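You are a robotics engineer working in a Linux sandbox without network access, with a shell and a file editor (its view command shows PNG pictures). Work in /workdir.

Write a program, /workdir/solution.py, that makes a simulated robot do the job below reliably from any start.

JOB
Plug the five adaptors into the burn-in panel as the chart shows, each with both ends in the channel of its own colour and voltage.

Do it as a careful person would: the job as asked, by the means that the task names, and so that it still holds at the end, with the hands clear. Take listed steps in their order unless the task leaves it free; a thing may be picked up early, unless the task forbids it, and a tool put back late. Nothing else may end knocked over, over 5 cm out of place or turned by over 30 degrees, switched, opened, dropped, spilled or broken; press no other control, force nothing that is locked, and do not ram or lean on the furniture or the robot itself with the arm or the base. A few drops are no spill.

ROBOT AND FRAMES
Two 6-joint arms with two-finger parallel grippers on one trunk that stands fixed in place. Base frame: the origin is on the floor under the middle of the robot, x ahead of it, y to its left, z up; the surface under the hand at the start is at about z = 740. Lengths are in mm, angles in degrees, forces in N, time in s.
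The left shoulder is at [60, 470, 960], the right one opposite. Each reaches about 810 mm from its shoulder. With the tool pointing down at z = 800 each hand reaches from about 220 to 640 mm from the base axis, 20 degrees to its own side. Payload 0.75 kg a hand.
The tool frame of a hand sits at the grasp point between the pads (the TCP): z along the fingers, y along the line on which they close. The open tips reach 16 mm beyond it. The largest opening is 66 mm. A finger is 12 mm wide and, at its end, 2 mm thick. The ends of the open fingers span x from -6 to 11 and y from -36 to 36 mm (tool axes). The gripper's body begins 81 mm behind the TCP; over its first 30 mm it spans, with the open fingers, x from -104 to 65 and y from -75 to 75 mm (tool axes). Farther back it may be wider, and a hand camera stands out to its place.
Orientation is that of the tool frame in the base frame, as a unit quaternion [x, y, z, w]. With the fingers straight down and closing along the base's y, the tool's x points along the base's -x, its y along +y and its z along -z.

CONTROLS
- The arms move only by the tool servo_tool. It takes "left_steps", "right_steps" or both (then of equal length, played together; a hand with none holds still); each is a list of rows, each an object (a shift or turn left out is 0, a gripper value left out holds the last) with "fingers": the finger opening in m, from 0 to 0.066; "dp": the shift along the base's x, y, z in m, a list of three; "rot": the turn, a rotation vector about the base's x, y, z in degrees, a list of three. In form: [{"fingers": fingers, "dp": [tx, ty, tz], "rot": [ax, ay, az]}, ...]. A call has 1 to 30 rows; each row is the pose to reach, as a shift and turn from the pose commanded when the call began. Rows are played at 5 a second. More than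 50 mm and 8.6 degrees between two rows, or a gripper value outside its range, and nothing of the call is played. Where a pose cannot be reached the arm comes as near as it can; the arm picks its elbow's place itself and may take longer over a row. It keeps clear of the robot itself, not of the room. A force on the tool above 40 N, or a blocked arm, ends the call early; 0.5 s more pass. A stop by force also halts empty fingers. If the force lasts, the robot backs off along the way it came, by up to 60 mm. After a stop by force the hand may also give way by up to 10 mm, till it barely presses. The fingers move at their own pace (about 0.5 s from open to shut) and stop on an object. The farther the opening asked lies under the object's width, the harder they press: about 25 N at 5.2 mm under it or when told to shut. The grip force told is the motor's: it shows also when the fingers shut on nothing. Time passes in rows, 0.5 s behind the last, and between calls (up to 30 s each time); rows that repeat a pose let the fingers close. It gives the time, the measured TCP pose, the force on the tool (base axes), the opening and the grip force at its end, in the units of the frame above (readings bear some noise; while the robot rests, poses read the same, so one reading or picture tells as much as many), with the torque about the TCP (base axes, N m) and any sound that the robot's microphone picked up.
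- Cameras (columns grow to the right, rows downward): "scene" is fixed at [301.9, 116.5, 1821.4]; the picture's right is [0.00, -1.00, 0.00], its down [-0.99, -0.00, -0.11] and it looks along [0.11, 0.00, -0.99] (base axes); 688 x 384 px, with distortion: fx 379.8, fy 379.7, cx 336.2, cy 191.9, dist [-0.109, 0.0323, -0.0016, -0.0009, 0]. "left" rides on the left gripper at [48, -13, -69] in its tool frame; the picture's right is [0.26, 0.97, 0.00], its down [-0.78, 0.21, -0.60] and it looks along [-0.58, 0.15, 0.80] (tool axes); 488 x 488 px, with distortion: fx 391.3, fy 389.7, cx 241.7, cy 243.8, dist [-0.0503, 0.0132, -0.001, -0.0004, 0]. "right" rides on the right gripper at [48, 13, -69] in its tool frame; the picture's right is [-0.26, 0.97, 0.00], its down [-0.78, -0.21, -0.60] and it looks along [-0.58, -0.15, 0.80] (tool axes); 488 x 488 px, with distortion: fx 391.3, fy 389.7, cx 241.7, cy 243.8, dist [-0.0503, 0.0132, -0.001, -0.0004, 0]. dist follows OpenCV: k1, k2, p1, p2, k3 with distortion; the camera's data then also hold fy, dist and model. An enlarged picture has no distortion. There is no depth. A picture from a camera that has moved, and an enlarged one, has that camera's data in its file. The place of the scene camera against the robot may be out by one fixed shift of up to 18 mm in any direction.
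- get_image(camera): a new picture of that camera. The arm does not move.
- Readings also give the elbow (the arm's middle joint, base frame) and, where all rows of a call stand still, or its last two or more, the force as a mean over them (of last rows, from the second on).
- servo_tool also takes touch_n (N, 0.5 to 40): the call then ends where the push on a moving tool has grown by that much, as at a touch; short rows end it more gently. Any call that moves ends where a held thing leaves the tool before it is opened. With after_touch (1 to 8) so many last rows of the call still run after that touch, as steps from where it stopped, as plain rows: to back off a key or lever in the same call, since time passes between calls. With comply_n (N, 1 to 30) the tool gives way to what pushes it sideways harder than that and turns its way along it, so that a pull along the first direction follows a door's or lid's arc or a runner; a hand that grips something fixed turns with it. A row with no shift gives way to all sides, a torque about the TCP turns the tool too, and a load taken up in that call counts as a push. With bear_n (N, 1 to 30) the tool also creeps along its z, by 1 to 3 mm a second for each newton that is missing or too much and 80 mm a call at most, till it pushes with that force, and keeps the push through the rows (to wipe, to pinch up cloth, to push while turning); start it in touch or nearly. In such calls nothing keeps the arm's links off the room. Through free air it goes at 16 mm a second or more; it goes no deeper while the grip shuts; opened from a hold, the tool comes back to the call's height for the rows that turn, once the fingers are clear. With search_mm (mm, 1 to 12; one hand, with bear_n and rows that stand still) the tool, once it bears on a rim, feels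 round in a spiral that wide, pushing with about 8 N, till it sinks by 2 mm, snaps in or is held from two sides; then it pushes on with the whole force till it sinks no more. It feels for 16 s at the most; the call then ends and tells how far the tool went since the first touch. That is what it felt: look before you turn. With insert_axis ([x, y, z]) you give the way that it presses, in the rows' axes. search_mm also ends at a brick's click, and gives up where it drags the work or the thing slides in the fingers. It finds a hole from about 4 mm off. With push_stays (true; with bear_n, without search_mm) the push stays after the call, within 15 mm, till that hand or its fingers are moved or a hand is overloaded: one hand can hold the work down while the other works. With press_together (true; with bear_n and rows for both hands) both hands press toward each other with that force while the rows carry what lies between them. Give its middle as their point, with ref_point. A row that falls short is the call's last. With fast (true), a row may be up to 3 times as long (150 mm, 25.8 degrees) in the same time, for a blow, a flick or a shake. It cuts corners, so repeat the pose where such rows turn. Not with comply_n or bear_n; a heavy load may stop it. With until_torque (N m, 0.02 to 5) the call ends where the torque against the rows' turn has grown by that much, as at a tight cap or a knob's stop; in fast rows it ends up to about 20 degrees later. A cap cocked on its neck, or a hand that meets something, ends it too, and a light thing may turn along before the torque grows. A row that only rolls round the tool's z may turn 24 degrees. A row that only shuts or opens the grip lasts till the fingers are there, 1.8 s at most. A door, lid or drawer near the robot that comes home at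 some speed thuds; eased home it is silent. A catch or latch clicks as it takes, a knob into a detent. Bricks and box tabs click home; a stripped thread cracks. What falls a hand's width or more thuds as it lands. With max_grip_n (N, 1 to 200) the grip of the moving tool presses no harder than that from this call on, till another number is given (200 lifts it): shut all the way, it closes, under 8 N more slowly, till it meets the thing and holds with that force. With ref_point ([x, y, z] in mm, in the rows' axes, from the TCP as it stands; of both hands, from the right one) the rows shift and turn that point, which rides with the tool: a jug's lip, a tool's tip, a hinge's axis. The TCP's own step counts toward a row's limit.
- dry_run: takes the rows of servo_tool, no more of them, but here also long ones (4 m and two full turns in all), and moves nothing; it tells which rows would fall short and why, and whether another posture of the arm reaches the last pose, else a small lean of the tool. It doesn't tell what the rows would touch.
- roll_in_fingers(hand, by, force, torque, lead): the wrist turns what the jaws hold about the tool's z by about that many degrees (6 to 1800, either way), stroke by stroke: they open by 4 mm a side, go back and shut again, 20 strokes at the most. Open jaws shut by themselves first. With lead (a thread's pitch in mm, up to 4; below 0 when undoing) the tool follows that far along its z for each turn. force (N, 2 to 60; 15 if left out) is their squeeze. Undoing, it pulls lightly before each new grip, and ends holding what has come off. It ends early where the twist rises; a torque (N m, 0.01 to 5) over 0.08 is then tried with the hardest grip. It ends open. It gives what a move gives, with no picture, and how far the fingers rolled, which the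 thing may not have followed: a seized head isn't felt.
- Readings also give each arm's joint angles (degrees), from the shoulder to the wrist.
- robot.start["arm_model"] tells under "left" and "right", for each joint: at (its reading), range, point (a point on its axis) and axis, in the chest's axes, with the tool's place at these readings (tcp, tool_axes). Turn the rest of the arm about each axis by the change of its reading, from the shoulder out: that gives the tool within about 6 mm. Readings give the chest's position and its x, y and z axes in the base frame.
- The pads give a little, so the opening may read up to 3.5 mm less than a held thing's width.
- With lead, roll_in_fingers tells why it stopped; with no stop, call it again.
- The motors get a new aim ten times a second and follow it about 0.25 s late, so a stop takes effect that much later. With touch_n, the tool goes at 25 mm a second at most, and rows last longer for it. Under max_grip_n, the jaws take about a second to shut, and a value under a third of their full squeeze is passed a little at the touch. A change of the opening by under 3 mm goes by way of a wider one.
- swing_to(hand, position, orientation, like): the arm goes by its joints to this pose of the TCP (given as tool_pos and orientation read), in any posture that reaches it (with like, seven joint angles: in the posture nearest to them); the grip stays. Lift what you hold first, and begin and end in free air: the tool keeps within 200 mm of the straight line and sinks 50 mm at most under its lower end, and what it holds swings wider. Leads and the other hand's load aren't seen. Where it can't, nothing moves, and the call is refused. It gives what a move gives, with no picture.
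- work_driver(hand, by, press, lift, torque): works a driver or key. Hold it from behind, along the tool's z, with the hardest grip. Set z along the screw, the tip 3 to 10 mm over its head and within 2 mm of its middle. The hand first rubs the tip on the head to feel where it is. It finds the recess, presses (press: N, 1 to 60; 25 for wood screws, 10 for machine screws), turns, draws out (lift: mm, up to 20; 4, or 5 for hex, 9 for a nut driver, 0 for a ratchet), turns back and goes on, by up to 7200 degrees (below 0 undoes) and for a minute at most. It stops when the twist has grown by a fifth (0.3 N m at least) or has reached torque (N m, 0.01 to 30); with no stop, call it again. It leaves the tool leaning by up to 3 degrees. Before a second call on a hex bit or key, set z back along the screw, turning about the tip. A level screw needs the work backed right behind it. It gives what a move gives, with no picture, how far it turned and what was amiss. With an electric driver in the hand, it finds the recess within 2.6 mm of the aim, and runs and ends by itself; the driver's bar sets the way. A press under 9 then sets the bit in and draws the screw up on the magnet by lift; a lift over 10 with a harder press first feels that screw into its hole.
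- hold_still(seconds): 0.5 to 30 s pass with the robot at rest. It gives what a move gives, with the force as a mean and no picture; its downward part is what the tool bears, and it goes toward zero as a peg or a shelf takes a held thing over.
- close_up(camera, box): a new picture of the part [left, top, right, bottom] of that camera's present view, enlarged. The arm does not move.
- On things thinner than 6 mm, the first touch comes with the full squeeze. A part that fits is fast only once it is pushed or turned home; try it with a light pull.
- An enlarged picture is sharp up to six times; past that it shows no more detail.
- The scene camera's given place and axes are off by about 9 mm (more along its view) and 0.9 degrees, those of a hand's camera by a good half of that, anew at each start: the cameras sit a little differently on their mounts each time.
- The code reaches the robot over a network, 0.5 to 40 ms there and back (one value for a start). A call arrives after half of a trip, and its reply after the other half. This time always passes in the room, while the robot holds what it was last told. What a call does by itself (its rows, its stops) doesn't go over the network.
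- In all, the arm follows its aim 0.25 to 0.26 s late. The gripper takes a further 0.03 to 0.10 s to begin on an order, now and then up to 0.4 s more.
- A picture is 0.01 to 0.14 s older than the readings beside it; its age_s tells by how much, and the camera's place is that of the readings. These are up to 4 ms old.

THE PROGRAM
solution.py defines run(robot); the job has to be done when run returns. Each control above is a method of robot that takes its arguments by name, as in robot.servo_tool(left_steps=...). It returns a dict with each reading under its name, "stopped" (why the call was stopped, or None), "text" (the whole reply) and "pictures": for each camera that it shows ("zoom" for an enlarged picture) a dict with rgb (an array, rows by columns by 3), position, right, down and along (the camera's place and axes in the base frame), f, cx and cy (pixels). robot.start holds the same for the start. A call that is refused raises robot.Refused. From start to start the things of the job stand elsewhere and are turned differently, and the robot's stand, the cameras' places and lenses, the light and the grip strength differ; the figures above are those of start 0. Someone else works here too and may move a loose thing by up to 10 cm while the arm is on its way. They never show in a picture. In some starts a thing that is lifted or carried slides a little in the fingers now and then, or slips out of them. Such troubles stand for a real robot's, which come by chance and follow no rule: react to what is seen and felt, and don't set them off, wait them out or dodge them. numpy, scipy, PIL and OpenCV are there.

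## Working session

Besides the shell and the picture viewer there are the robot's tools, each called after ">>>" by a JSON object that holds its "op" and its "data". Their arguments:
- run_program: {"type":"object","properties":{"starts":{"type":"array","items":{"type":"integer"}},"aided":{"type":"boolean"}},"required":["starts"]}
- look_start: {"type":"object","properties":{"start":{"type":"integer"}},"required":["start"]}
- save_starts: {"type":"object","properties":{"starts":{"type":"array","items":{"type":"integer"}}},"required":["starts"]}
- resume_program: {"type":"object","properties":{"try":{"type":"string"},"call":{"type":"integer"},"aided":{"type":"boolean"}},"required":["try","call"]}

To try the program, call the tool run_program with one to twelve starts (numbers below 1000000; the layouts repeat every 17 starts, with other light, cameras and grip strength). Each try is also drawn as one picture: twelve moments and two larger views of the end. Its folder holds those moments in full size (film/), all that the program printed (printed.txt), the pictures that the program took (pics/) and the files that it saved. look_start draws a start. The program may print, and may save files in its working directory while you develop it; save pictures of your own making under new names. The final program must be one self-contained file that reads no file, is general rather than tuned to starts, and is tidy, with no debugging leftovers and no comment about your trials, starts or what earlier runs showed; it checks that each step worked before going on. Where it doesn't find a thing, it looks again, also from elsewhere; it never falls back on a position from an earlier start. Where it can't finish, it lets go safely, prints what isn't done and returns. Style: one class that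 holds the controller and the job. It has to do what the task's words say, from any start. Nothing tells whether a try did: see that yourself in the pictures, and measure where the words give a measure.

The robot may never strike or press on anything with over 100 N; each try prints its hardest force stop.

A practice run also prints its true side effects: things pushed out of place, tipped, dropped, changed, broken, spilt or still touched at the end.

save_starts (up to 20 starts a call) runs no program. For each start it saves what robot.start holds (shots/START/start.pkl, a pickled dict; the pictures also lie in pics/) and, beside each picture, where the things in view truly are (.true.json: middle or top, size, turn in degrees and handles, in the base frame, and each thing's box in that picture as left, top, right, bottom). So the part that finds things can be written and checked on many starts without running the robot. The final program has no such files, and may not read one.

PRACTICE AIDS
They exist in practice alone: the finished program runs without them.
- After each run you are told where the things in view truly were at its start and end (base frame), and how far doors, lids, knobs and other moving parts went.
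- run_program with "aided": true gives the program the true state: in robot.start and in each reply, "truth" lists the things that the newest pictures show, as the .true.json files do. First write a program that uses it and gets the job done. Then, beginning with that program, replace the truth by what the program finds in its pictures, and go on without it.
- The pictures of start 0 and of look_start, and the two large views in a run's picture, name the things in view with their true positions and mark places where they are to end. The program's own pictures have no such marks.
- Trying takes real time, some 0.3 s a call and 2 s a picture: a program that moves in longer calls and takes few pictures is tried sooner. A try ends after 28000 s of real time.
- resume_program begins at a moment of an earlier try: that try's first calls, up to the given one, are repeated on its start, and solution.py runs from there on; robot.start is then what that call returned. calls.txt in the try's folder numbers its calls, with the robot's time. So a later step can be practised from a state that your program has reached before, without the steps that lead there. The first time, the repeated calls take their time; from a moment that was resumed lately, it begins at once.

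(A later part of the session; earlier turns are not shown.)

```bash
cd /workdir/dev; ls -la; wc -l core.py job.py debug.py; cat core.py
```

```text
total 606608
drwxr-xr-x 2 agent agent      4096 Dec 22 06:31 .
drwxr-xr-x 8 agent agent      4096 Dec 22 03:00 ..
-rw-r--r-- 1 agent agent      1010 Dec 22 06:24 an1.py
-rw-r--r-- 1 agent agent       429 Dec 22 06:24 an10.py
-rw-r--r-- 1 agent agent       468 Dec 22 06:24 an11.py
-rw-r--r-- 1 agent agent      2145 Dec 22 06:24 an12.py
-rw-r--r-- 1 agent agent      2081 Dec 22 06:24 an13.py
-rw-r--r-- 1 agent agent      1527 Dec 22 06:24 an14.py
-rw-r--r-- 1 agent agent      1058 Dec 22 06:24 an15.py
-rw-r--r-- 1 agent agent       714 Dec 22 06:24 an2.py
-rw-r--r-- 1 agent agent      1089 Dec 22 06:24 an3.py
-rw-r--r-- 1 agent agent      1578 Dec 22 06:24 an4.py
-rw-r--r-- 1 agent agent      1470 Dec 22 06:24 an5.py
-rw-r--r-- 1 agent agent      1062 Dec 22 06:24 an6.py
-rw-r--r-- 1 agent agent      1000 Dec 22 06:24 an7.py
-rw-r--r-- 1 agent agent      1274 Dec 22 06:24 an8.py
-rw-r--r-- 1 agent agent      1432 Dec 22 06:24 an9.py
-rw-r--r-- 1 agent agent       789 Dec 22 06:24 ba.py
-rw-r--r-- 1 agent agent      1915 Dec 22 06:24 ba2.py
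-rw-r--r-- 1 agent agent      1598 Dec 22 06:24 base.py
-rw-r--r-- 1 agent agent      1181 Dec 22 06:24 bias.py
-rw-r--r-- 1 agent agent      2017 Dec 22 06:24 col.py
-rw-r--r-- 1 agent agent     35202 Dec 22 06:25 core.py
-rw-r--r-- 1 agent agent     25512 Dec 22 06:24 core_v1.py
-rw-r--r-- 1 agent agent     26997 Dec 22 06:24 core_v2.py
-rw-r--r-- 1 agent agent     31715 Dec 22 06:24 core_v3.py
-rw-r--r-- 1 agent agent       785 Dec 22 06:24 ctl.py
-rw-r--r-- 1 agent agent      3912 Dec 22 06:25 debug.py
-rw-r--r-- 1 agent agent 299631478 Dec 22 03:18 det.pkl
-rw-r--r-- 1 agent agent      1807 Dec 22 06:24 det.py
-rw-r--r-- 1 agent agent      2795 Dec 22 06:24 dims.py
-rw-r--r-- 1 agent agent      6430 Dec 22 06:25 e.py
-rw-r--r-- 1 agent agent       380 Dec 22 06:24 ed.py
-rw-r--r-- 1 agent agent     10612 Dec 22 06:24 exp1.py
-rw-r--r-- 1 agent agent     10404 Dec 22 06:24 exp1b.py
-rw-r--r-- 1 agent agent     12181 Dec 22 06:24 exp1c.py
-rw-r--r-- 1 agent agent       444 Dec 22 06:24 exp2.py
-rw-r--r-- 1 agent agent      2127 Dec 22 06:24 fing.py
-rw-r--r-- 1 agent agent      1405 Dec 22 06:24 fing0.py
-rw-r--r-- 1 agent agent 106144759 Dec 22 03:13 fits.pkl
-rw-r--r-- 1 agent agent 117602504 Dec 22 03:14 fits2.pkl
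-rw-r--r-- 1 agent agent     36433 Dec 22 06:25 job.py
-rw-r--r-- 1 agent agent     28614 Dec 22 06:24 job_v1.py
-rw-r--r-- 1 agent agent     29980 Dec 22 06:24 job_v2.py
-rw-r--r-- 1 agent agent     33067 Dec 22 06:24 job_v3.py
-rw-r--r-- 1 agent agent      1091 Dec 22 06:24 kin.py
-rw-r--r-- 1 agent agent      2212 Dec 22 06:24 lib.py
-rw-r--r-- 1 agent agent      1210 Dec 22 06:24 lint.py
-rw-r--r-- 1 agent agent       705 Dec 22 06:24 ls.py
-rw-r--r-- 1 agent agent       455 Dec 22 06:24 offl.py
-rw-r--r-- 1 agent agent       496 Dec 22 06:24 p1.py
-rw-r--r-- 1 agent agent       428 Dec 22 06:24 p2.py
-rw-r--r-- 1 agent agent      1285 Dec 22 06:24 p3.py
-rw-r--r-- 1 agent agent      1633 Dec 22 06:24 p4.py
-rw-r--r-- 1 agent agent      1050 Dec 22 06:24 p5.py
-rw-r--r-- 1 agent agent       731 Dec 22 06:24 p6.py
-rw-r--r-- 1 agent agent       669 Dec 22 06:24 p7.py
-rw-r--r-- 1 agent agent      1770 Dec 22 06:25 p8.py
-rw-r--r-- 1 agent agent       930 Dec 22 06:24 plot.py
-rw-r--r-- 1 agent agent       523 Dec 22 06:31 q.py
-rw-r--r-- 1 agent agent      1090 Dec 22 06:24 reach.py
-rw-r--r-- 1 agent agent       976 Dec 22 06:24 rect0.py
-rw-r--r-- 1 agent agent       757 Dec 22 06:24 sheet.py
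-rw-r--r-- 1 agent agent  97234278 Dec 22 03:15 starts.pkl
-rw-r--r-- 1 agent agent       880 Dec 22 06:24 t1.py
-rw-r--r-- 1 agent agent       961 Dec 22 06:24 t2.py
-rw-r--r-- 1 agent agent       454 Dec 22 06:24 t3.py
-rwxr-xr-x 1 agent agent       233 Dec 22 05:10 tr.sh
-rw-r--r-- 1 agent agent     13033 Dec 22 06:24 vis.py
-rw-r--r-- 1 agent agent       435 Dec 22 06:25 x_loops.py
  674 core.py
  688 job.py
   57 debug.py
 1419 total
"""Plugs the five adaptors into the burn-in panel, each with both ends in its own channel.

All places are in the panel's frame (mm): the origin lies on the table under the middle of its
face, x points into it, y to the left, z up.  The hand cameras measure where they are from the
print on that face, and where the fingers and plugs are from their outlines.
"""
from collections import namedtuple
from itertools import permutations, product
from types import SimpleNamespace

import cv2
import numpy as np
from numpy.linalg import inv, norm
from scipy.ndimage import gaussian_filter1d
from scipy.sparse import diags
from scipy.sparse.csgraph import dijkstra
from scipy.spatial.transform import Rotation

HANDS = ("left", "right")
COLOURS = ("white", "blue", "black", "yellow", "red")      # 5, 9, 12, 15 and 24 V, from the left
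CHANNEL_PITCH, SOCKET_HEIGHT, PANEL_HEIGHT, PANEL_HALF_WIDTH = 124.0, 54.6, 133.0, 312.0
BOLD, FAINT, THIN = range(3)                               # the print has bold edges, faint edges and thin lines

# A plug's frame lies in the middle of its body's front face, with x along the pins.
Shape = namedtuple("Shape", "length half_width half_height chamfer pins socket grip_back grip_down")
SHAPES = {"mains": Shape(42.0, 16.0, 12.0, 1.5, 16.0, 30.0, 22.0, 4.0),
          "load": Shape(28.0, 6.4, 6.4, 1.0, 10.0, -30.0, 14.0, 2.5)}
LEAD_LENGTH = 410.0

# A part of the table: how far it reaches ahead of a point x, y and to its left, seen along yaw.
Area = namedtuple("Area", "y x yaw ahead left", defaults=(-110, 0, (-120, 40), (-120, 120)))

# A hand's frame has the tool's axes and lies between the finger tips.
TIPS = np.array([2.3, 0.0, 17.5])
JOINTS = [0, 1, 3, 4, 5, 6]
STICK_BAND = np.radians([0.33, 0.0, 0.2, 0.1, 0.08, 0.08])         # how far a sliding joint trails its aim,
LOAD_BAND = np.radians([0.0, 0.15, 0.11, 0.1, 0.1, 0.0]) / 100     # and farther for each mm of gravity's lever
STIFFNESS = np.array([172e3, 172e3, 166e3, 57e3, 57e3, 57e3])      # N mm per radian
OPEN, FINGER_PLAY = 66.0, 8.0
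CRUISE = 92.0                                                      # finger tips above all plugs and leads
SURVEY = (230, 80, -70, -180, -310)                                # the y of views that show the whole bench
TRIES = 14                                                         # at each plug
MAP_X, MAP_Y = np.arange(-380, 0, 1.0), np.arange(-480, 480, 1.0)


# ---------------------------------------------------------------- geometry

def frame(position=(0, 0, 0), rotation=np.eye(3)):
    pose = np.eye(4)
    pose[:3, :3], pose[:3, 3] = rotation, position
    return pose


def turn(degrees):
    return cv2.Rodrigues(np.radians(np.array(degrees, float)))[0]


def turn_of(rotation):
    return Rotation.from_matrix(rotation[:3, :3]).as_rotvec(degrees=True)


def twist(x):
    return frame(x[:3], turn(x[3:6]))


def carry(pose, points):
    return np.asarray(points, float) @ pose[:3, :3].T + pose[:3, 3]


def ramp(x, zero, one):
    return np.clip((x - zero) / (one - zero), 0, 1)


def attitude(yaw, tilt):
    """The tool pointing down, leant by tilt so that the fingers point ahead, and turned by yaw."""
    return turn((0, 0, yaw)) @ turn((0, -tilt, 0)) @ np.diag([-1.0, 1.0, -1.0])


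def heading(pose):
    """The yaw of a hand."""
    return np.degrees(np.arctan2(-pose[0, 1], pose[1, 1]))


def socket_pose(colour, kind):
    return frame((0, lane(colour) + SHAPES[kind].socket, SOCKET_HEIGHT))


def angles_of(pose):
    """Yaw, pitch and roll."""
    return np.degrees([np.arctan2(pose[1, 0], pose[0, 0]), -np.arcsin(pose[2, 0]), np.arctan2(pose[2, 1], pose[2, 2])])


def rolled(pose, degrees):
    return pose @ frame(rotation=turn((degrees, 0, 0)))


def middle_of(kind, pose):
    return carry(pose, (-SHAPES[kind].length / 2, 0, 0))


def lying(kind, x, y, yaw, pitch=0, roll=0, lift=0):
    """The frame of a plug that lies on the table with the middle of its body at x, y."""
    pose = rolled(frame((x, y, 0), turn((0, 0, yaw)) @ turn((0, pitch, 0))), roll) @ frame((SHAPES[kind].length / 2, 0, 0))
    return frame((0, 0, lift - carry(pose, SOLIDS[kind])[:, 2].min())) @ pose


def righted(kind, pose):
    """The same plug with a roll from -45 to 135 degrees: an adaptor fits either way up, a barrel at any roll."""
    roll = angles_of(pose)[2]
    return rolled(pose, -roll if kind == "load" else -180 * ((roll + 45) // 180))


def on_its_side(pose):
    return angles_of(pose)[2] > 45


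def holds_on(kind, place, tilt):
    """The ways to hold a plug that lies so, each with its cost, as the hand's frame in the plug's.
    Those near this tilt are best; the steep and the reversed ones are for a plug that lies awkwardly."""
    shape, across = SHAPES[kind], rolled(np.eye(4), -90 * on_its_side(place))
    ways = [(abs(other - tilt) / 12, 0, other) for other in range(12, 43, 3)] + [(4 - other / 8, 0, other) for other in (4, -4, -12)]
    ways += [(8 + abs(other - 15) / 12, 180, other) for other in (-5, 15, 30)]
    return [(cost, across @ frame((-shape.grip_back, 0, -shape.grip_down), attitude(yaw, other))) for cost, yaw, other in sorted(ways)]


def width_in(kind, hold):
    """How wide a plug is between fingers that hold it so."""
    return 2 * (SHAPES[kind].half_width if abs(hold[1, 1]) > 0.7 else SHAPES[kind].half_height)


def off_the_table(pose, opening):
    """The hand's pose, raised as far as the open fingers need."""
    return frame((0, 0, max(0, 0.5 - carry(pose, np.vstack(finger_solids(opening)))[:, 2].min()))) @ pose


def lane(colour):
    """The y of the middle of a channel, along which its lead hangs once it is plugged in."""
    return (2 - COLOURS.index(colour)) * CHANNEL_PITCH


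def box(xs, ys, zs):
    return np.array([[x, y, z] for x in xs for y in ys for z in zs], float)


def plug_solid(shape, radius=4.0):
    arc = np.radians(np.arange(0, 91, 18))
    rings = ((0, shape.chamfer), (-shape.chamfer, 0), (shape.chamfer - shape.length, 0), (-shape.length, shape.chamfer))
    return np.vstack([np.c_[0 * arc + x, sy * (shape.half_width - radius + (radius - inset) * np.cos(arc)),
                            sz * (shape.half_height - radius + (radius - inset) * np.sin(arc))]
                      for x, inset in rings for sy in (-1, 1) for sz in (-1, 1)])


def sleeve_solid(shape):
    """The black cone from which the lead comes, its wide end first."""
    arc = np.arange(16) * np.pi / 8
    return np.vstack([np.c_[0 * arc - shape.length - back, radius * np.cos(arc), radius * np.sin(arc) - 0.35]
                      for back, radius in ((0, 3.85), (10, 2.6))])


def finger_solids(opening, length=35.0):
    return [np.array([[x, side * (opening / 2 + y), -d] for d in (0, length)
                      for y, flare in ((0.29 + 0.076 * d, 0.31), (2.07 + 0.38 * d, 0.22))
                      for x in (-5.05 - 0.31 * d, 5.05 + flare * d)]) for side in (-1, 1)]


def panel_print():
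    """Points on the edges of the print: place, direction (the dark side to its left), and sort."""
    rows = []

    def line(start, end, count, sort=BOLD):
        start, way = np.array(start, float), np.subtract(end, start)
        rows.extend([*(start + way * (i + 0.5) / count), *(way / norm(way)), sort] for i in range(count))

    def rectangle(y0, y1, z0, z1, corner, across, upright, sort=BOLD):
        line((y0 + corner, z0), (y1 - corner, z0), across, sort)
        line((y1, z0 + corner), (y1, z1 - corner), upright, sort)
        line((y1 - corner, z1), (y0 + corner, z1), across, sort)
        line((y0, z1 - corner), (y0, z0 + corner), upright, sort)

    for colour in COLOURS:
        _, y, z = socket_pose(colour, "mains")[:3, 3]
        rectangle(y - 19.15, y + 18.85, z - 16.9, z + 17.1, 3, 8, 8, THIN)                          # the mains plate
        rectangle(y - 5.0, y + 25.1, z + 34.1, z + 53.3, 1.5, 6, 4, THIN if colour == "white" else BOLD)    # the swatch
        for slot in (y - 6.35, y + 6.35):
            rectangle(slot - 1.6, slot + 1.6, z - 4, z + 4, 0.8, 1, 3)
        _, y, z = socket_pose(colour, "load")[:3, 3]
        rows.extend([y + 8.9 * np.cos(a), z + 0.3 + 8.9 * np.sin(a), -np.sin(a), np.cos(a), BOLD]
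                    for a in np.arange(20) * np.pi / 10)
        y = lane(colour)
        rectangle(y + 59.1, y - 59.1, 14, 86, 0, 0, 10, FAINT)                                      # the channel's sides
        for right, left in ((40.3, 48.65), (28.5, 30.1), (19.8, 26.75), (-14.75, -13.0), (-40.4, -38.6)):
            rectangle(y + right, y + left, 21.5, 26, 0, 0, 2)                                       # MAINS, LOAD
        y -= 27.8 if colour in COLOURS[:2] else 36.1
        for start, end, count in (((3.05, 91), (8.55, 106), 4), ((-8.55, 106), (-3.05, 91), 4),     # the V
                                  ((4.3, 106), (2.15, 99), 2), ((-2.15, 99), (-4.3, 106), 2)):
            line(np.add(start, (y, 0)), np.add(end, (y, 0)), count)
    line((-308, SOCKET_HEIGHT + 61.3), (308, SOCKET_HEIGHT + 61.3), 80)
    line((308, SOCKET_HEIGHT - 52.5), (-308, SOCKET_HEIGHT - 52.5), 60)
    rows = np.array(rows, float)
    return np.c_[0 * rows[:, 0], rows[:, :2]], np.c_[0 * rows[:, 0], rows[:, 2:4]], rows[:, 4]


SOLIDS = {kind: plug_solid(shape) for kind, shape in SHAPES.items()}
SLEEVES = {kind: sleeve_solid(shape) for kind, shape in SHAPES.items()}
PRINT_POINTS, PRINT_WAYS, PRINT_SORTS = panel_print()
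GRIPPER_BODY = np.vstack([box(np.linspace(-102, -40, 8), (-22, 22), [-98]), box([-20], (-75, 75), [-80]), box([65], (-25, 25), [-90])])
PANEL_SOLID = box((0, 120), np.linspace(-1, 1, 65) * (PANEL_HALF_WIDTH + 4), (0, PANEL_HEIGHT))


def rows_along(path, pace):
    """Rows for servo_tool that go straight from pose to pose of the path, at about pace mm a row."""
    legs = [(start, end[:3, 3] - start[:3, 3], turn_of(end @ inv(start))) for start, end in zip(path, path[1:])]
    counts = np.array([max(norm(shift) / pace, norm(rotation) / 6, 0.1) for _, shift, rotation in legs])
    counts = np.ceil(counts * min(1, (30 - len(legs)) / counts.sum())).astype(int)
    return [{"dp": ((start[:3, 3] + shift * i / count - path[0][:3, 3]) / 1000).tolist(),
             "rot": turn_of(turn(rotation * i / count) @ start[:3, :3] @ path[0][:3, :3].T).tolist()}
            for (start, shift, rotation), count in zip(legs, counts) for i in range(1, count + 1)]


def joint_step(jacobian, start, end):
    """The small turn of the joints that takes the tool from one pose to another, and how far that is."""
    weight = np.array([1, 1, 1, 200, 200, 200.0])
    way, jacobian = weight * np.r_[(end - start)[:3, 3], np.radians(turn_of(end @ inv(start)))], jacobian * weight[:, None]
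    return np.linalg.solve(jacobian.T @ jacobian + 10 * np.eye(6), jacobian.T @ way), norm(way)


def adjust(residuals, x, sigma, scale, rounds=4):
    """Robust least squares, with a prior of spread sigma round zero; gives x, residuals, covariance."""
    x, sigma = np.array(x, float), np.array(sigma, float)
    for _ in range(rounds):
        r = residuals(x)
< truncated lines 308-485 >
...hem."""
    grey = panel_grey(view, camera)
    if grey is None:
        return False
    balance(view, grey)
    verdicts = []
    for colour in COLOURS:
        uv = pixels(view, inv(camera) @ socket_pose(colour, "mains"), box([0], (0, 10, 20), (39, 44, 49)))
        if within(view, uv).all() and not sample(view.hidden, uv).any():
            verdicts.append(np.median(sample(likeness(view.tints, colour), uv)) > 0.5)
    return bool(verdicts) and all(verdicts)


def find_panel(view, step=1.5):
    """Finds the panel, upright somewhere ahead of the robot, with no earlier pose to go by."""
    template, corners = channel_template(step)
    rows, columns = template.shape
    y, z = np.meshgrid(np.arange(560, -560, -step), np.arange(140, -140, -step))
    matches = []
    for distance in range(470, 650, 25):
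        for roll in (-4, 0, 4):
            plane = carry(frame((distance, 100, 805), turn((roll, 0, 0))), np.dstack([0 * y, y, z]))
            uv = pixels(view, inv(view.read), plane)
            score = cv2.matchTemplate(cv2.GaussianBlur(sample(view.dim, uv), (0, 0), 1), template, cv2.TM_CCOEFF_NORMED)
            whole = cv2.erode(within(view, uv, 0).astype(np.uint8), np.ones(template.shape), anchor=(0, 0))
            score *= whole[:score.shape[0], :score.shape[1]]
            i, j = np.unravel_index(score.argmax(), score.shape)
            matches.append((score[i, j], plane[i, j], uv[[i, i, i + rows - 1, i + rows - 1], [j, j + columns - 1, j + columns - 1, j]]))
    best = None
    for _, place, uv in sorted(matches, key=lambda match: -match[0])[:3]:
        for colour in COLOURS:
            points = carry(socket_pose(colour, "mains"), corners)
            camera, middle = frame(points[0] - place) @ view.read, frame(points.mean(0))
            x, _, _ = adjust(lambda x: (pixels(view, inv(camera) @ middle @ twist(x) @ inv(middle), points) - uv).ravel(),
                             np.zeros(6), [30, 30, 30, 4, 4, 4], 4)
            fit = track_panel(view, middle @ inv(twist(x)) @ inv(middle) @ camera, [20, 20, 20, 4, 4, 4],
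                              (8, 8, 6, 5, 4, 3, 2), pivot=(0, 0, 250))
            if fit.count > (best.count if best else 80) and swatches_agree(view, fit.camera):
                best = fit
    return best


# ---------------------------------------------------------------- solids in a picture

def outline(view, to_camera, corners, gap=5.0):
    """Points on a convex solid's outline, their outward normals, and the corners they lie between."""
    uv = pixels(view, to_camera, corners)
    first = cv2.convexHull(uv.astype(np.float32), returnPoints=False).ravel()
    second = np.roll(first, -1)
    sides = uv[second] - uv[first]
    lengths = norm(sides, axis=1) + 1e-9
    normals = sides[:, ::-1] * [1, -1] / lengths[:, None]
    normals *= np.sign((normals * (uv[first] - uv[first].mean(0))).sum(1))[:, None]
    ends = np.r_[0, np.cumsum(lengths)]
    places = np.arange(gap / 2, min(ends[-1], 5000), gap)
    side = np.searchsorted(ends, places) - 1
    first, second, part = first[side], second[side], (places - ends[side]) / lengths[side]
    depth = np.maximum(carry(to_camera, corners)[:, 2], 5)
    part = (part * depth[first] / (part * depth[first] + (1 - part) * depth[second]))[:, None]
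    return corners[first] * (1 - part) + corners[second] * part, normals[side], np.minimum(first, second)


def outline_marks(view, uv, normals, like, reach):
    """Where, along each normal, the solid's colour ends; and whether it does."""
    steps, share = profiles(like, uv, normals, reach + 4)
    slope = norm(gaussian_filter1d(profiles(view.colour, uv, normals, reach + 4)[1], 1.5, axis=1, order=1), axis=2)
    drop = np.clip(share[:, :-10] - share[:, 10:], 0, 1)
    score = np.sqrt(slope[:, 5:-5] / (slope.max(1, keepdims=True) + 1e-6) * drop) * (drop > 0.3)
    offset, strength = peaks(steps[5:-5], score * np.exp(-0.25 * (steps[5:-5] / reach) ** 2))
    return uv + normals * offset[:, None], strength > 0.35


def fit_solids(view, placed, parts, sigma, reaches, hidden=None):
    """Fits the parameters x of placed(x), a pose in the camera, to the outlines of some solids.
    Each part is a solid, the likeness of its colour, and how many of its corners lie on sides that show."""
    x = np.zeros(len(sigma))
    for reach in reaches:
        columns, whole = [], 0
        for solid, like, corners_used in parts:
            points, normals, corner = outline(view, placed(x), solid)
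            uv = pixels(view, placed(x), points)
            whole += (corner < corners_used).sum()
            shown = within(view, uv, 5) & (corner < corners_used)
            if hidden is not None:
                shown &= sample(hidden, uv) == 0
            if shown.any():
                columns.append((points[shown], normals[shown], *outline_marks(view, uv[shown], normals[shown], like, reach)))
        if sum(len(column[0]) for column in columns) < 6:
            return SimpleNamespace(x=x, count=0, share=0.0, shown=0.0)
        points, normals, marks, found = map(np.concatenate, zip(*columns))
        points, normals, marks = points[found], normals[found], marks[found]
        x, r, _ = adjust(lambda x: ((pixels(view, placed(x), points) - marks) * normals).sum(1), x, sigma, max(0.8, reach / 3))
    count = int((abs(r) < 1.3).sum())
    return SimpleNamespace(x=x, count=count, share=count / len(found), shown=len(found) / whole, marks=marks)


def table_pixels(view, xs, ys, z):
    x, y = np.meshgrid(xs, ys, indexing="ij")
    points = np.dstack([x, y, 0 * x + z])
    uv = pixels(view, inv(view.camera), points)
    return uv, within(view, uv, 0) & (carry(inv(view.camera), points)[..., 2] > 20)


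def plug_candidates(view, like, kind):
    """Places and turns at which the colour's patch has the plug's outline, best first."""
    shape, eye = SHAPES[kind], view.camera[:3, 3]
    height, free = shape.half_height, 1 - view.off_table.astype(np.float32)
    uv, shown = table_pixels(view, MAP_X[::2], MAP_Y[::2], height)
    patch = sample(like * free, uv) * shown
    blobs = cv2.GaussianBlur(patch, (0, 0), shape.half_width / 3.5) - 0.7 * cv2.GaussianBlur(patch, (0, 0), shape.half_width)
    tops = np.argwhere((blobs == cv2.dilate(blobs, np.ones((int(shape.half_width) | 1,) * 2))) & (blobs > 0.2))
    radius, play = int(0.8 * shape.length + 1.2 * height), 12
    grid = np.arange(-radius - play, radius + play + 1.0)
    found = []
    for i, j in tops[np.argsort(-blobs[tuple(tops.T)])][:12]:
        middle = np.array([MAP_X[2 * i], MAP_Y[2 * j]])
        uv, shown = table_pixels(view, middle[0] + grid, middle[1] + grid, height)
        local = (sample(like, uv) - 0.5) * sample(free, uv) * shown
        best = (0,)
        for yaw in range(-90, 90, 10):
            corners = carry(lying(kind, *middle, yaw), SOLIDS[kind])
            shadow = (eye + (corners - eye) * (height - eye[2]) / (corners[:, 2:] - eye[2]))[:, :2] - middle + radius
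            body = np.zeros((2 * radius + 1,) * 2, np.uint8)
            cv2.fillConvexPoly(body, cv2.convexHull(np.round(shadow[:, ::-1] * 8).astype(np.int32)), 1, shift=3)
            ring = cv2.dilate(body, np.ones((9, 9))) - body
            score = cv2.matchTemplate(local, (body / body.sum() - ring / max(ring.sum(), 1)).astype(np.float32), cv2.TM_CCORR)
            at = np.unravel_index(score.argmax(), score.shape)
            best = max(best, (score[at], *(middle + at - play), yaw))
        if best[0] > 0.5:
            found.append(best)
    return sorted(found, reverse=True)


def fit_plug(view, plug, posed, sigma, reaches, hidden):
    """Fits posed(x), a plug's pose, to its outline, which is sought within each reach (mm) in turn."""
    colour, kind = plug
    to_camera = inv(view.camera)
    scale = view.lens[0, 0] / norm(middle_of(kind, to_camera @ posed(np.zeros(6))))
    parts = [(SOLIDS[kind], likeness(view.tints, colour), np.inf)]
    parts += [(SLEEVES[kind], likeness(view.tints, "black"), 16)] if colour != "black" else []
    fit = fit_solids(view, lambda x: to_camera @ posed(x), parts, sigma, [2 + reach * scale for reach in reaches], hidden)
    fit.pose = posed(fit.x)
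    return fit


def fit_near(view, plug, poses, sigma, reaches, hidden):
    """The best fit of a plug that is shifted and turned, within sigma, from one of these poses."""
    middle = frame((-SHAPES[plug[1]].length / 2, 0, 0))
    if plug[1] == "load":
        poses, sigma = [rolled(pose, roll) for pose in poses for roll in (0, 45)], [*sigma[:3], 12, *sigma[4:]]
    fit = max((fit_plug(view, plug, lambda x: pose @ middle @ twist(x) @ inv(middle), sigma, reaches, hidden) for pose in poses),
              key=lambda fit: fit.count)
    fit.pose = righted(plug[1], fit.pose)
    return fit


def fit_lying(view, plug, pose):
    """Fits a plug on the table near this pose.  Its lead may have rolled it, or lie under it."""
    kind, eye = plug[1], view.camera[:3, 3]
    middle, (yaw, _, first) = middle_of(kind, pose), angles_of(pose)
    lift = 0.3 if view.anchored else 3
    guesses = [(0, [5, 5, 10, 0.1, 12 if kind == "load" else 0.1, lift])]
    guesses += [(roll, [5, 5, 10, 4, 10, lift + 0.7]) for roll in ((45, 0) if kind == "load" else (first, 90, 20, -20, 50, -50))]
    best = None
    for roll, sigma in guesses:
        x, y, _ = eye + (middle - eye) * (middle_of(kind, lying(kind, 0, 0, 0, 0, roll))[2] - eye[2]) / (middle[2] - eye[2])
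        fit = fit_plug(view, plug, lambda change: lying(kind, *(change + (x, y, yaw, 0, roll, 0))), sigma, (4, 2, 1, 0), view.off_table)
        best = fit if best is None or fit.share > max(0.55, best.share + 0.08) else best
        if best.share > 0.78:
            break
    best.pose = righted(kind, best.pose)
    return best


def filled(view, plug, pose):
    """How much of the plug's outline at this pose has its colour."""
    inside = cover(view, [(inv(view.camera) @ pose, SOLIDS[plug[1]])], 0) > view.off_table
    return likeness(view.tints, plug[0])[inside].sum() / max(inside.sum(), 1)


def lead_cue(view, plug, pose):
    """How much the picture shows of a black sleeve and a lead behind the plug: 0 to 1, or None."""
    colour, kind = plug
    shape, to_camera = SHAPES[kind], inv(view.camera) @ rolled(pose, -angles_of(pose)[2])
    hidden = view.off_table | cover(view, [(inv(view.camera) @ pose, SOLIDS[kind])], 1)
    fan = box([-1], np.linspace(-0.45, 0.45, 19), np.linspace(-0.3, 0, 3) * (kind == "mains"))
    shares = []
    for shade, distances, spread in (("black", (3, 5, 7), 0.3), (colour, (20, 24, 28, 32), 1)):
        uv = pixels(view, to_camera, np.array(distances)[:, None, None] * fan * [1, spread, spread] - [shape.length, 0, 0])
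        shown = (within(view, uv) & (sample(hidden, uv) == 0)).mean(1) > 0.7
        shares.extend(sample(likeness(view.tints, shade), uv).max(1)[shown])
    return np.mean(shares) if len(shares) > 1 else None


def find_lying(view, plug, expected=None):
    """The best match for a plug that lies on the table, or None.  Less will do at an expected place."""
    colour, kind = plug
    best = None
    for score, x, y, yaw in plug_candidates(view, likeness(view.tints, colour), kind)[:3]:
        fit = fit_lying(view, plug, lying(kind, x, y, yaw))
        ways = (fit.pose, fit.pose @ frame((-SHAPES[kind].length, 0, 0), turn((0, 0, 180))))
        cues = [0.5 if cue is None else cue for cue in (lead_cue(view, plug, way) for way in ways)]
        way = np.argmax([cue + 0.3 * pose[0, 0] for cue, pose in zip(cues, ways)])
        fit.pose, fit.score = righted(kind, ways[way]), score + fit.share * fit.shown + 0.5 * cues[way]
        fit.parts = score, fit.share, fit.shown, cues[way], cues[1 - way]
        if expected is not None and norm((fit.pose - expected)[:2, 3]) < 15:
            fit.score += 0.45
        if fit.score > (best.score if best else 1.76):
            best = fit
    return best


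# ---------------------------------------------------------------- leads

def on_map(image, points):
    """What a map of the table holds at points given as x + iy."""
    return sample(image, np.stack([points.imag - MAP_Y[0], points.real - MAP_X[0]], -1))


def trace_lead(table, colour, start, end):
    """The lead's course between two points, as x + iy: the way that keeps best to its colour."""
    own = cv2.GaussianBlur(likeness(table, colour), (0, 0), 0.8)
    cost = (0.2 + 10 * (1 - own) ** 2 + 15 * likeness(table, "table") * (1 - own)).ravel()
    steps = {1: 1, len(MAP_Y): 1, len(MAP_Y) - 1: 2 ** 0.5, len(MAP_Y) + 1: 2 ** 0.5}
    graph = diags([(cost[step:] + cost[:-step]) * length for step, length in steps.items()], list(steps))
    first, last = (abs(MAP_X - x).argmin() * len(MAP_Y) + abs(MAP_Y - y).argmin() for x, y, _ in (start, end))
    cells, before = [first], dijkstra(graph, directed=False, indices=last, return_predecessors=True)[1]
    while cells[-1] != last:
        cells.append(before[cells[-1]])
    rows, columns = np.divmod(cells, len(MAP_Y))
    return gaussian_filter1d(MAP_X[rows] + 1j * MAP_Y[columns], 3, mode="nearest")


def crossings_of(table, colours, leads):
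    """Where two leads cross: how far along each of them, and which of the two lies on top."""
    def straddles(lead, other):
        sides = ((other[None] - lead[:-1, None]) * np.diff(lead).conj()[:, None]).imag > 0
        return sides[:, 1:] != sides[:, :-1]

    along = np.argwhere(straddles(*leads) & straddles(*leads[::-1]).T)
    shares = [on_map(cv2.GaussianBlur(likeness(table, colour), (0, 0), 0.8), leads[0][along[:, 0]]) for colour in colours]
    return along, (shares[1] > shares[0]).astype(int)


def end_labels(along, tops):
    """Fox's colouring of two leads: a lead's label is mirrored in the other's wherever it passes under it.
    Gives the labels at the four ends.  The leads are unlinked if each has the same label at both its ends."""
    dips = [np.sort(along[tops != lead, lead]) for lead in (0, 1)]
    firsts, count = (0, len(dips[0]) + 1), len(tops)
    system = np.zeros((count + 2,) * 2)
    for row, (at, top) in enumerate(zip(along, tops)):
        over, under = (firsts[lead] + np.searchsorted(dips[lead], at[lead]) for lead in (top, 1 - top))
        system[row, [under, under + 1, over]] = 1, 1, -2
    system[[count, count + 1], firsts] = 1
    return np.linalg.lstsq(system, np.eye(count + 2)[-1], rcond=None)[0][[0, firsts[1] - 1, firsts[1], -1]]


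def link_after(labels, first, second):
    """How far two leads stay linked, their ends lying in a row with these labels, once the first end
    has been carried past the second, the second past the first, and both back to their places."""
    labels, side = list(labels), np.sign(second - first)
    for start, end in ((first, second), (second - side, second), (second - side, first)):
        step = 1 if end > start else -1
        for at in range(start, end, step):
            labels[at], labels[at + step] = 2 * labels[at] - labels[at + step], labels[at]
    return abs(labels[0] - labels[1])
```

```bash
cd /workdir/dev; sed -n 205,395p core.py
```

```text
PRINT_POINTS, PRINT_WAYS, PRINT_SORTS = panel_print()
GRIPPER_BODY = np.vstack([box(np.linspace(-102, -40, 8), (-22, 22), [-98]), box([-20], (-75, 75), [-80]), box([65], (-25, 25), [-90])])
PANEL_SOLID = box((0, 120), np.linspace(-1, 1, 65) * (PANEL_HALF_WIDTH + 4), (0, PANEL_HEIGHT))


def rows_along(path, pace):
    """Rows for servo_tool that go straight from pose to pose of the path, at about pace mm a row."""
    legs = [(start, end[:3, 3] - start[:3, 3], turn_of(end @ inv(start))) for start, end in zip(path, path[1:])]
    counts = np.array([max(norm(shift) / pace, norm(rotation) / 6, 0.1) for _, shift, rotation in legs])
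    counts = np.ceil(counts * min(1, (30 - len(legs)) / counts.sum())).astype(int)
    return [{"dp": ((start[:3, 3] + shift * i / count - path[0][:3, 3]) / 1000).tolist(),
             "rot": turn_of(turn(rotation * i / count) @ start[:3, :3] @ path[0][:3, :3].T).tolist()}
            for (start, shift, rotation), count in zip(legs, counts) for i in range(1, count + 1)]


def joint_step(jacobian, start, end):
    """The small turn of the joints that takes the tool from one pose to another, and how far that is."""
    weight = np.array([1, 1, 1, 200, 200, 200.0])
    way, jacobian = weight * np.r_[(end - start)[:3, 3], np.radians(turn_of(end @ inv(start)))], jacobian * weight[:, None]
    return np.linalg.solve(jacobian.T @ jacobian + 10 * np.eye(6), jacobian.T @ way), norm(way)


def adjust(residuals, x, sigma, scale, rounds=4):
    """Robust least squares, with a prior of spread sigma round zero; gives x, residuals, covariance."""
    x, sigma = np.array(x, float), np.array(sigma, float)
    for _ in range(rounds):
        r = residuals(x)
        jacobian = np.array([(residuals(x + 0.01 * e) - r) * 100 for e in np.eye(len(x))]).T
        weight = 1 / (1 + (r / scale) ** 2) ** 2 / scale ** 2
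        hessian = jacobian.T @ (jacobian * weight[:, None]) + np.diag(sigma ** -2.0)
        x = x - np.linalg.solve(hessian, jacobian.T @ (weight * r) + x / sigma ** 2)
    return x, residuals(x), inv(hessian)


# ---------------------------------------------------------------- pictures

def make_view(picture):
    """A picture without distortion, with its lens and the camera's pose as the arm reads it."""
    lens = np.array([[picture["f"], 0, picture["cx"]], [0, picture.get("fy", picture["f"]), picture["cy"]], [0, 0, 1.0]])
    rgb = np.asarray(picture["rgb"])
    if picture.get("dist") is not None:
        maps = cv2.initUndistortRectifyMap(lens, np.array(picture["dist"], float), None, lens, rgb.shape[1::-1], cv2.CV_32FC1)
        rgb = cv2.remap(rgb, *maps, cv2.INTER_CUBIC, borderMode=cv2.BORDER_REPLICATE)
    axes = Rotation.from_matrix(np.array([picture["right"], picture["down"], picture["along"]]).T).as_matrix()
    return SimpleNamespace(rgb=rgb.astype(np.float32), dim=rgb.min(2).astype(np.float32), lens=lens,
                           read=frame(picture["position"], axes), hidden=np.zeros(rgb.shape[:2], np.uint8))


def pixels(view, to_camera, points):
    seen = carry(to_camera, points)
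    return seen[..., :2] / np.maximum(seen[..., 2:], 5.0) * np.diag(view.lens)[:2] + view.lens[:2, 2]


def sample(image, uv):
    uv = uv.astype(np.float32)
    if uv.ndim == 2:
        return sample(image, uv[None])[0] if len(uv) else image[0, :0]
    return cv2.remap(image, uv[..., 0], uv[..., 1], cv2.INTER_LINEAR, borderMode=cv2.BORDER_REPLICATE)


def within(view, uv, margin=3):
    return ((uv > margin) & (uv < np.array(view.dim.shape[::-1]) - 1 - margin)).all(-1)


def cover(view, solids, grow):
    """The mask of what convex solids, each given with its pose in the camera, hide."""
    mask = np.zeros(view.dim.shape, np.uint8)
    for to_camera, corners in solids:
        corners = corners[carry(to_camera, corners)[:, 2] > 5]
        if len(corners):
            cv2.fillConvexPoly(mask, cv2.convexHull(np.clip(pixels(view, to_camera, corners), -9999, 9999).astype(np.int32)), 1)
    return cv2.dilate(mask, np.ones((2 * grow + 1,) * 2, np.uint8))


def profiles(image, uv, normals, reach):
    steps = np.arange(-reach, reach + 0.1, 0.5)
    rays = uv[:, None] + steps[None, :, None] * normals[:, None]
    return steps, sum(sample(image, rays + k * (normals[:, ::-1] * [1, -1])[:, None]) for k in (-1, 0, 1)) / 3


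def peaks(steps, score):
    at, rows = np.clip(score.argmax(1), 1, len(steps) - 2), np.arange(len(score))
    before, top, after = score[rows, at - 1], score[rows, at], score[rows, at + 1]
    shift = 0.25 * np.clip((before - after) / np.minimum(before - 2 * top + after, -1e-9), -1, 1)
    return steps[at] + shift, np.where((top >= before) & (top >= after), top, 0)


def panel_grey(view, camera):
    """The colour of the bare face of the panel in this picture, or None where too little shows."""
    points = np.vstack([carry(socket_pose(colour, "mains"), box([0], (-25, -30, -35, -40, -75, -80, -85), (-38, -10, 0, 16, 22)))
                        for colour in COLOURS])
    uv = pixels(view, inv(camera), points)
    colours = sample(view.rgb, uv)[within(view, uv) & (sample(view.hidden, uv) == 0)]
    if len(colours) < 6:
        return None
    return np.median(colours[colours.sum(1) > 0.7 * np.percentile(colours.sum(1), 80)], 0)


def balance(view, grey):
    """Takes out the colour cast, and gives each pixel its tint: redness, blueness and light."""
    view.colour = (cv2.GaussianBlur(view.rgb, (0, 0), 0.7) / grey).astype(np.float32)
    (red, green, blue), total = cv2.split(view.colour), view.colour.sum(2) + 0.03
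    view.tints = np.dstack([(red - green) / total, (blue - green) / total, total / 3])


def likeness(tints, colour):
    """How far each pixel has this colour, from 0 to 1."""
    a, b, light = cv2.split(tints)
    if colour == "blue":
        return ramp(b, 0.04, 0.15) * ramp(a, 0.05, 0)
    if colour == "yellow":
        return ramp(b, -0.1, -0.2) * ramp(a, -0.06, 0.03)
    if colour == "red":
        return ramp(a, 0.1, 0.25) * ramp(b, -0.2, -0.13)
    if colour == "table":
        return ramp(a, -0.05, -0.1) * ramp(b, 0.06, 0.01) * ramp(b, -0.2, -0.14)
    grey = ramp(a, -0.11, -0.04) * ramp(a, 0.12, 0.07) * ramp(b, -0.12, -0.07) * ramp(b, 0.13, 0.08)
    return grey * (ramp(light, 0.5, 0.7) if colour == "white" else ramp(light, 0.6, 0.42))


# ---------------------------------------------------------------- the panel in a picture

def print_edges(view, to_camera):
    """Which points of the print show, where, and the way from their dark to their light side."""
    uv = pixels(view, to_camera, PRINT_POINTS)
    shown = np.flatnonzero(within(view, uv) & (carry(to_camera, PRINT_POINTS)[:, 2] > 20) & (sample(view.hidden, uv) == 0))
    points, ways, uv = PRINT_POINTS[shown], PRINT_WAYS[shown], uv[shown]
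    along = pixels(view, to_camera, points + 0.1 * ways) - uv
    normals = along[:, ::-1] * [1, -1] / (norm(along, axis=1)[:, None] + 1e-9)
    outward = pixels(view, to_camera, points + 0.1 * np.cross(ways, [1, 0, 0])) - uv
    return shown, uv, normals * np.sign((outward * normals).sum(1))[:, None]


def print_marks(view, to_camera, reach):
    shown, uv, normals = print_edges(view, to_camera)
    if not len(shown):
        return PRINT_POINTS[:0], normals, uv, 0
    steps, light = profiles(view.dim, uv, normals, reach + 3)
    sort = PRINT_SORTS[shown]
    score = np.where(sort[:, None] == THIN, 40 * gaussian_filter1d(light, 2, order=2), 8 * gaussian_filter1d(light, 2, order=1))
    score *= np.exp(-0.3 * (steps / reach) ** 2) / (light.max(1, keepdims=True) + 10)
    offset, strength = peaks(steps[5:-5], score[:, 5:-5])
    found = strength > np.where(sort == BOLD, 0.12, 0.05)
    return PRINT_POINTS[shown][found], normals[found], (uv + normals * offset[:, None])[found], len(shown)


def track_panel(view, camera, sigma, reaches, start=np.zeros(6), pivot=(0, 0, 100)):
    """Fits the camera's pose to the print.  Gives the pose, how many points agree, and their share."""
    def moved(x):
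        return camera @ frame(pivot) @ twist(x) @ frame(np.negative(pivot))

    x = start
    for reach in reaches:
        points, normals, marks, shown = print_marks(view, inv(moved(x)), reach)
        if len(points) < 10:
            return SimpleNamespace(camera=camera, count=0, share=0.0, score=-np.inf)
        x, r, _ = adjust(lambda x: ((pixels(view, inv(moved(x)), points) - marks) * normals).sum(1), x, sigma, max(0.6, reach / 4))
    count = int((abs(r) < 1).sum())
    return SimpleNamespace(camera=moved(x), count=count, share=count / shown, score=count - 2 * (shown - count))


def match_panel(view, camera, shift, angle):
    """Like track_panel, for a pose that may be out by some shift (mm) and angle (degrees)."""
    sigma = [shift] * 3 + [angle] * 3
    best = track_panel(view, camera, sigma, (8, 6, 4, 3, 2))
    if best.share > 0.94:
        return best
    for aside in np.outer((1, -1, 2, -2), (0, 1, 0)) * min(shift, 4):
        fit = track_panel(view, frame(aside) @ camera, sigma, (8, 6, 4, 3, 2))
        best = fit if fit.score > best.score + 1 else best
    if best.share > 0.94:
        return best
    smooth = np.log(cv2.GaussianBlur(view.dim, (0, 0), 2.5) + 20)
    slope = np.dstack([cv2.Sobel(smooth, -1, 1, 0), cv2.Sobel(smooth, -1, 0, 1)]) * (view.hidden == 0)[..., None]
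    span = min(60, 12 + 3 * shift + 8 * angle)
    shifts = box(*[np.arange(-span, span + 1, 2.5)] * 2, [0])[:, :2]
    for roll in (0, -1.2 * angle, 1.2 * angle):
        shown, uv, normals = print_edges(view, inv(camera @ twist([0, 0, 0, 0, 0, roll])))
        uv, normals = uv[PRINT_SORTS[shown] == BOLD], normals[PRINT_SORTS[shown] == BOLD]
        if len(uv) < 8:
            continue
        depth = np.median(carry(inv(camera), PRINT_POINTS[shown])[:, 2])
        score = np.clip((sample(slope, uv + shifts[:, None]) * normals).sum(2), -0.6, 0.6).sum(1)
        start = np.r_[-shifts[score.argmax()] * depth / view.lens[0, 0], 0, 0, 0, roll]
        for reaches in ((8, 6, 4, 3, 2), (16, 12, 9, 6, 4, 3, 2)):
            fit = track_panel(view, camera, sigma, reaches, start)
            best = fit if fit.score > best.score + 1 else best
        if best.share > 0.94:
            break
    return best
```

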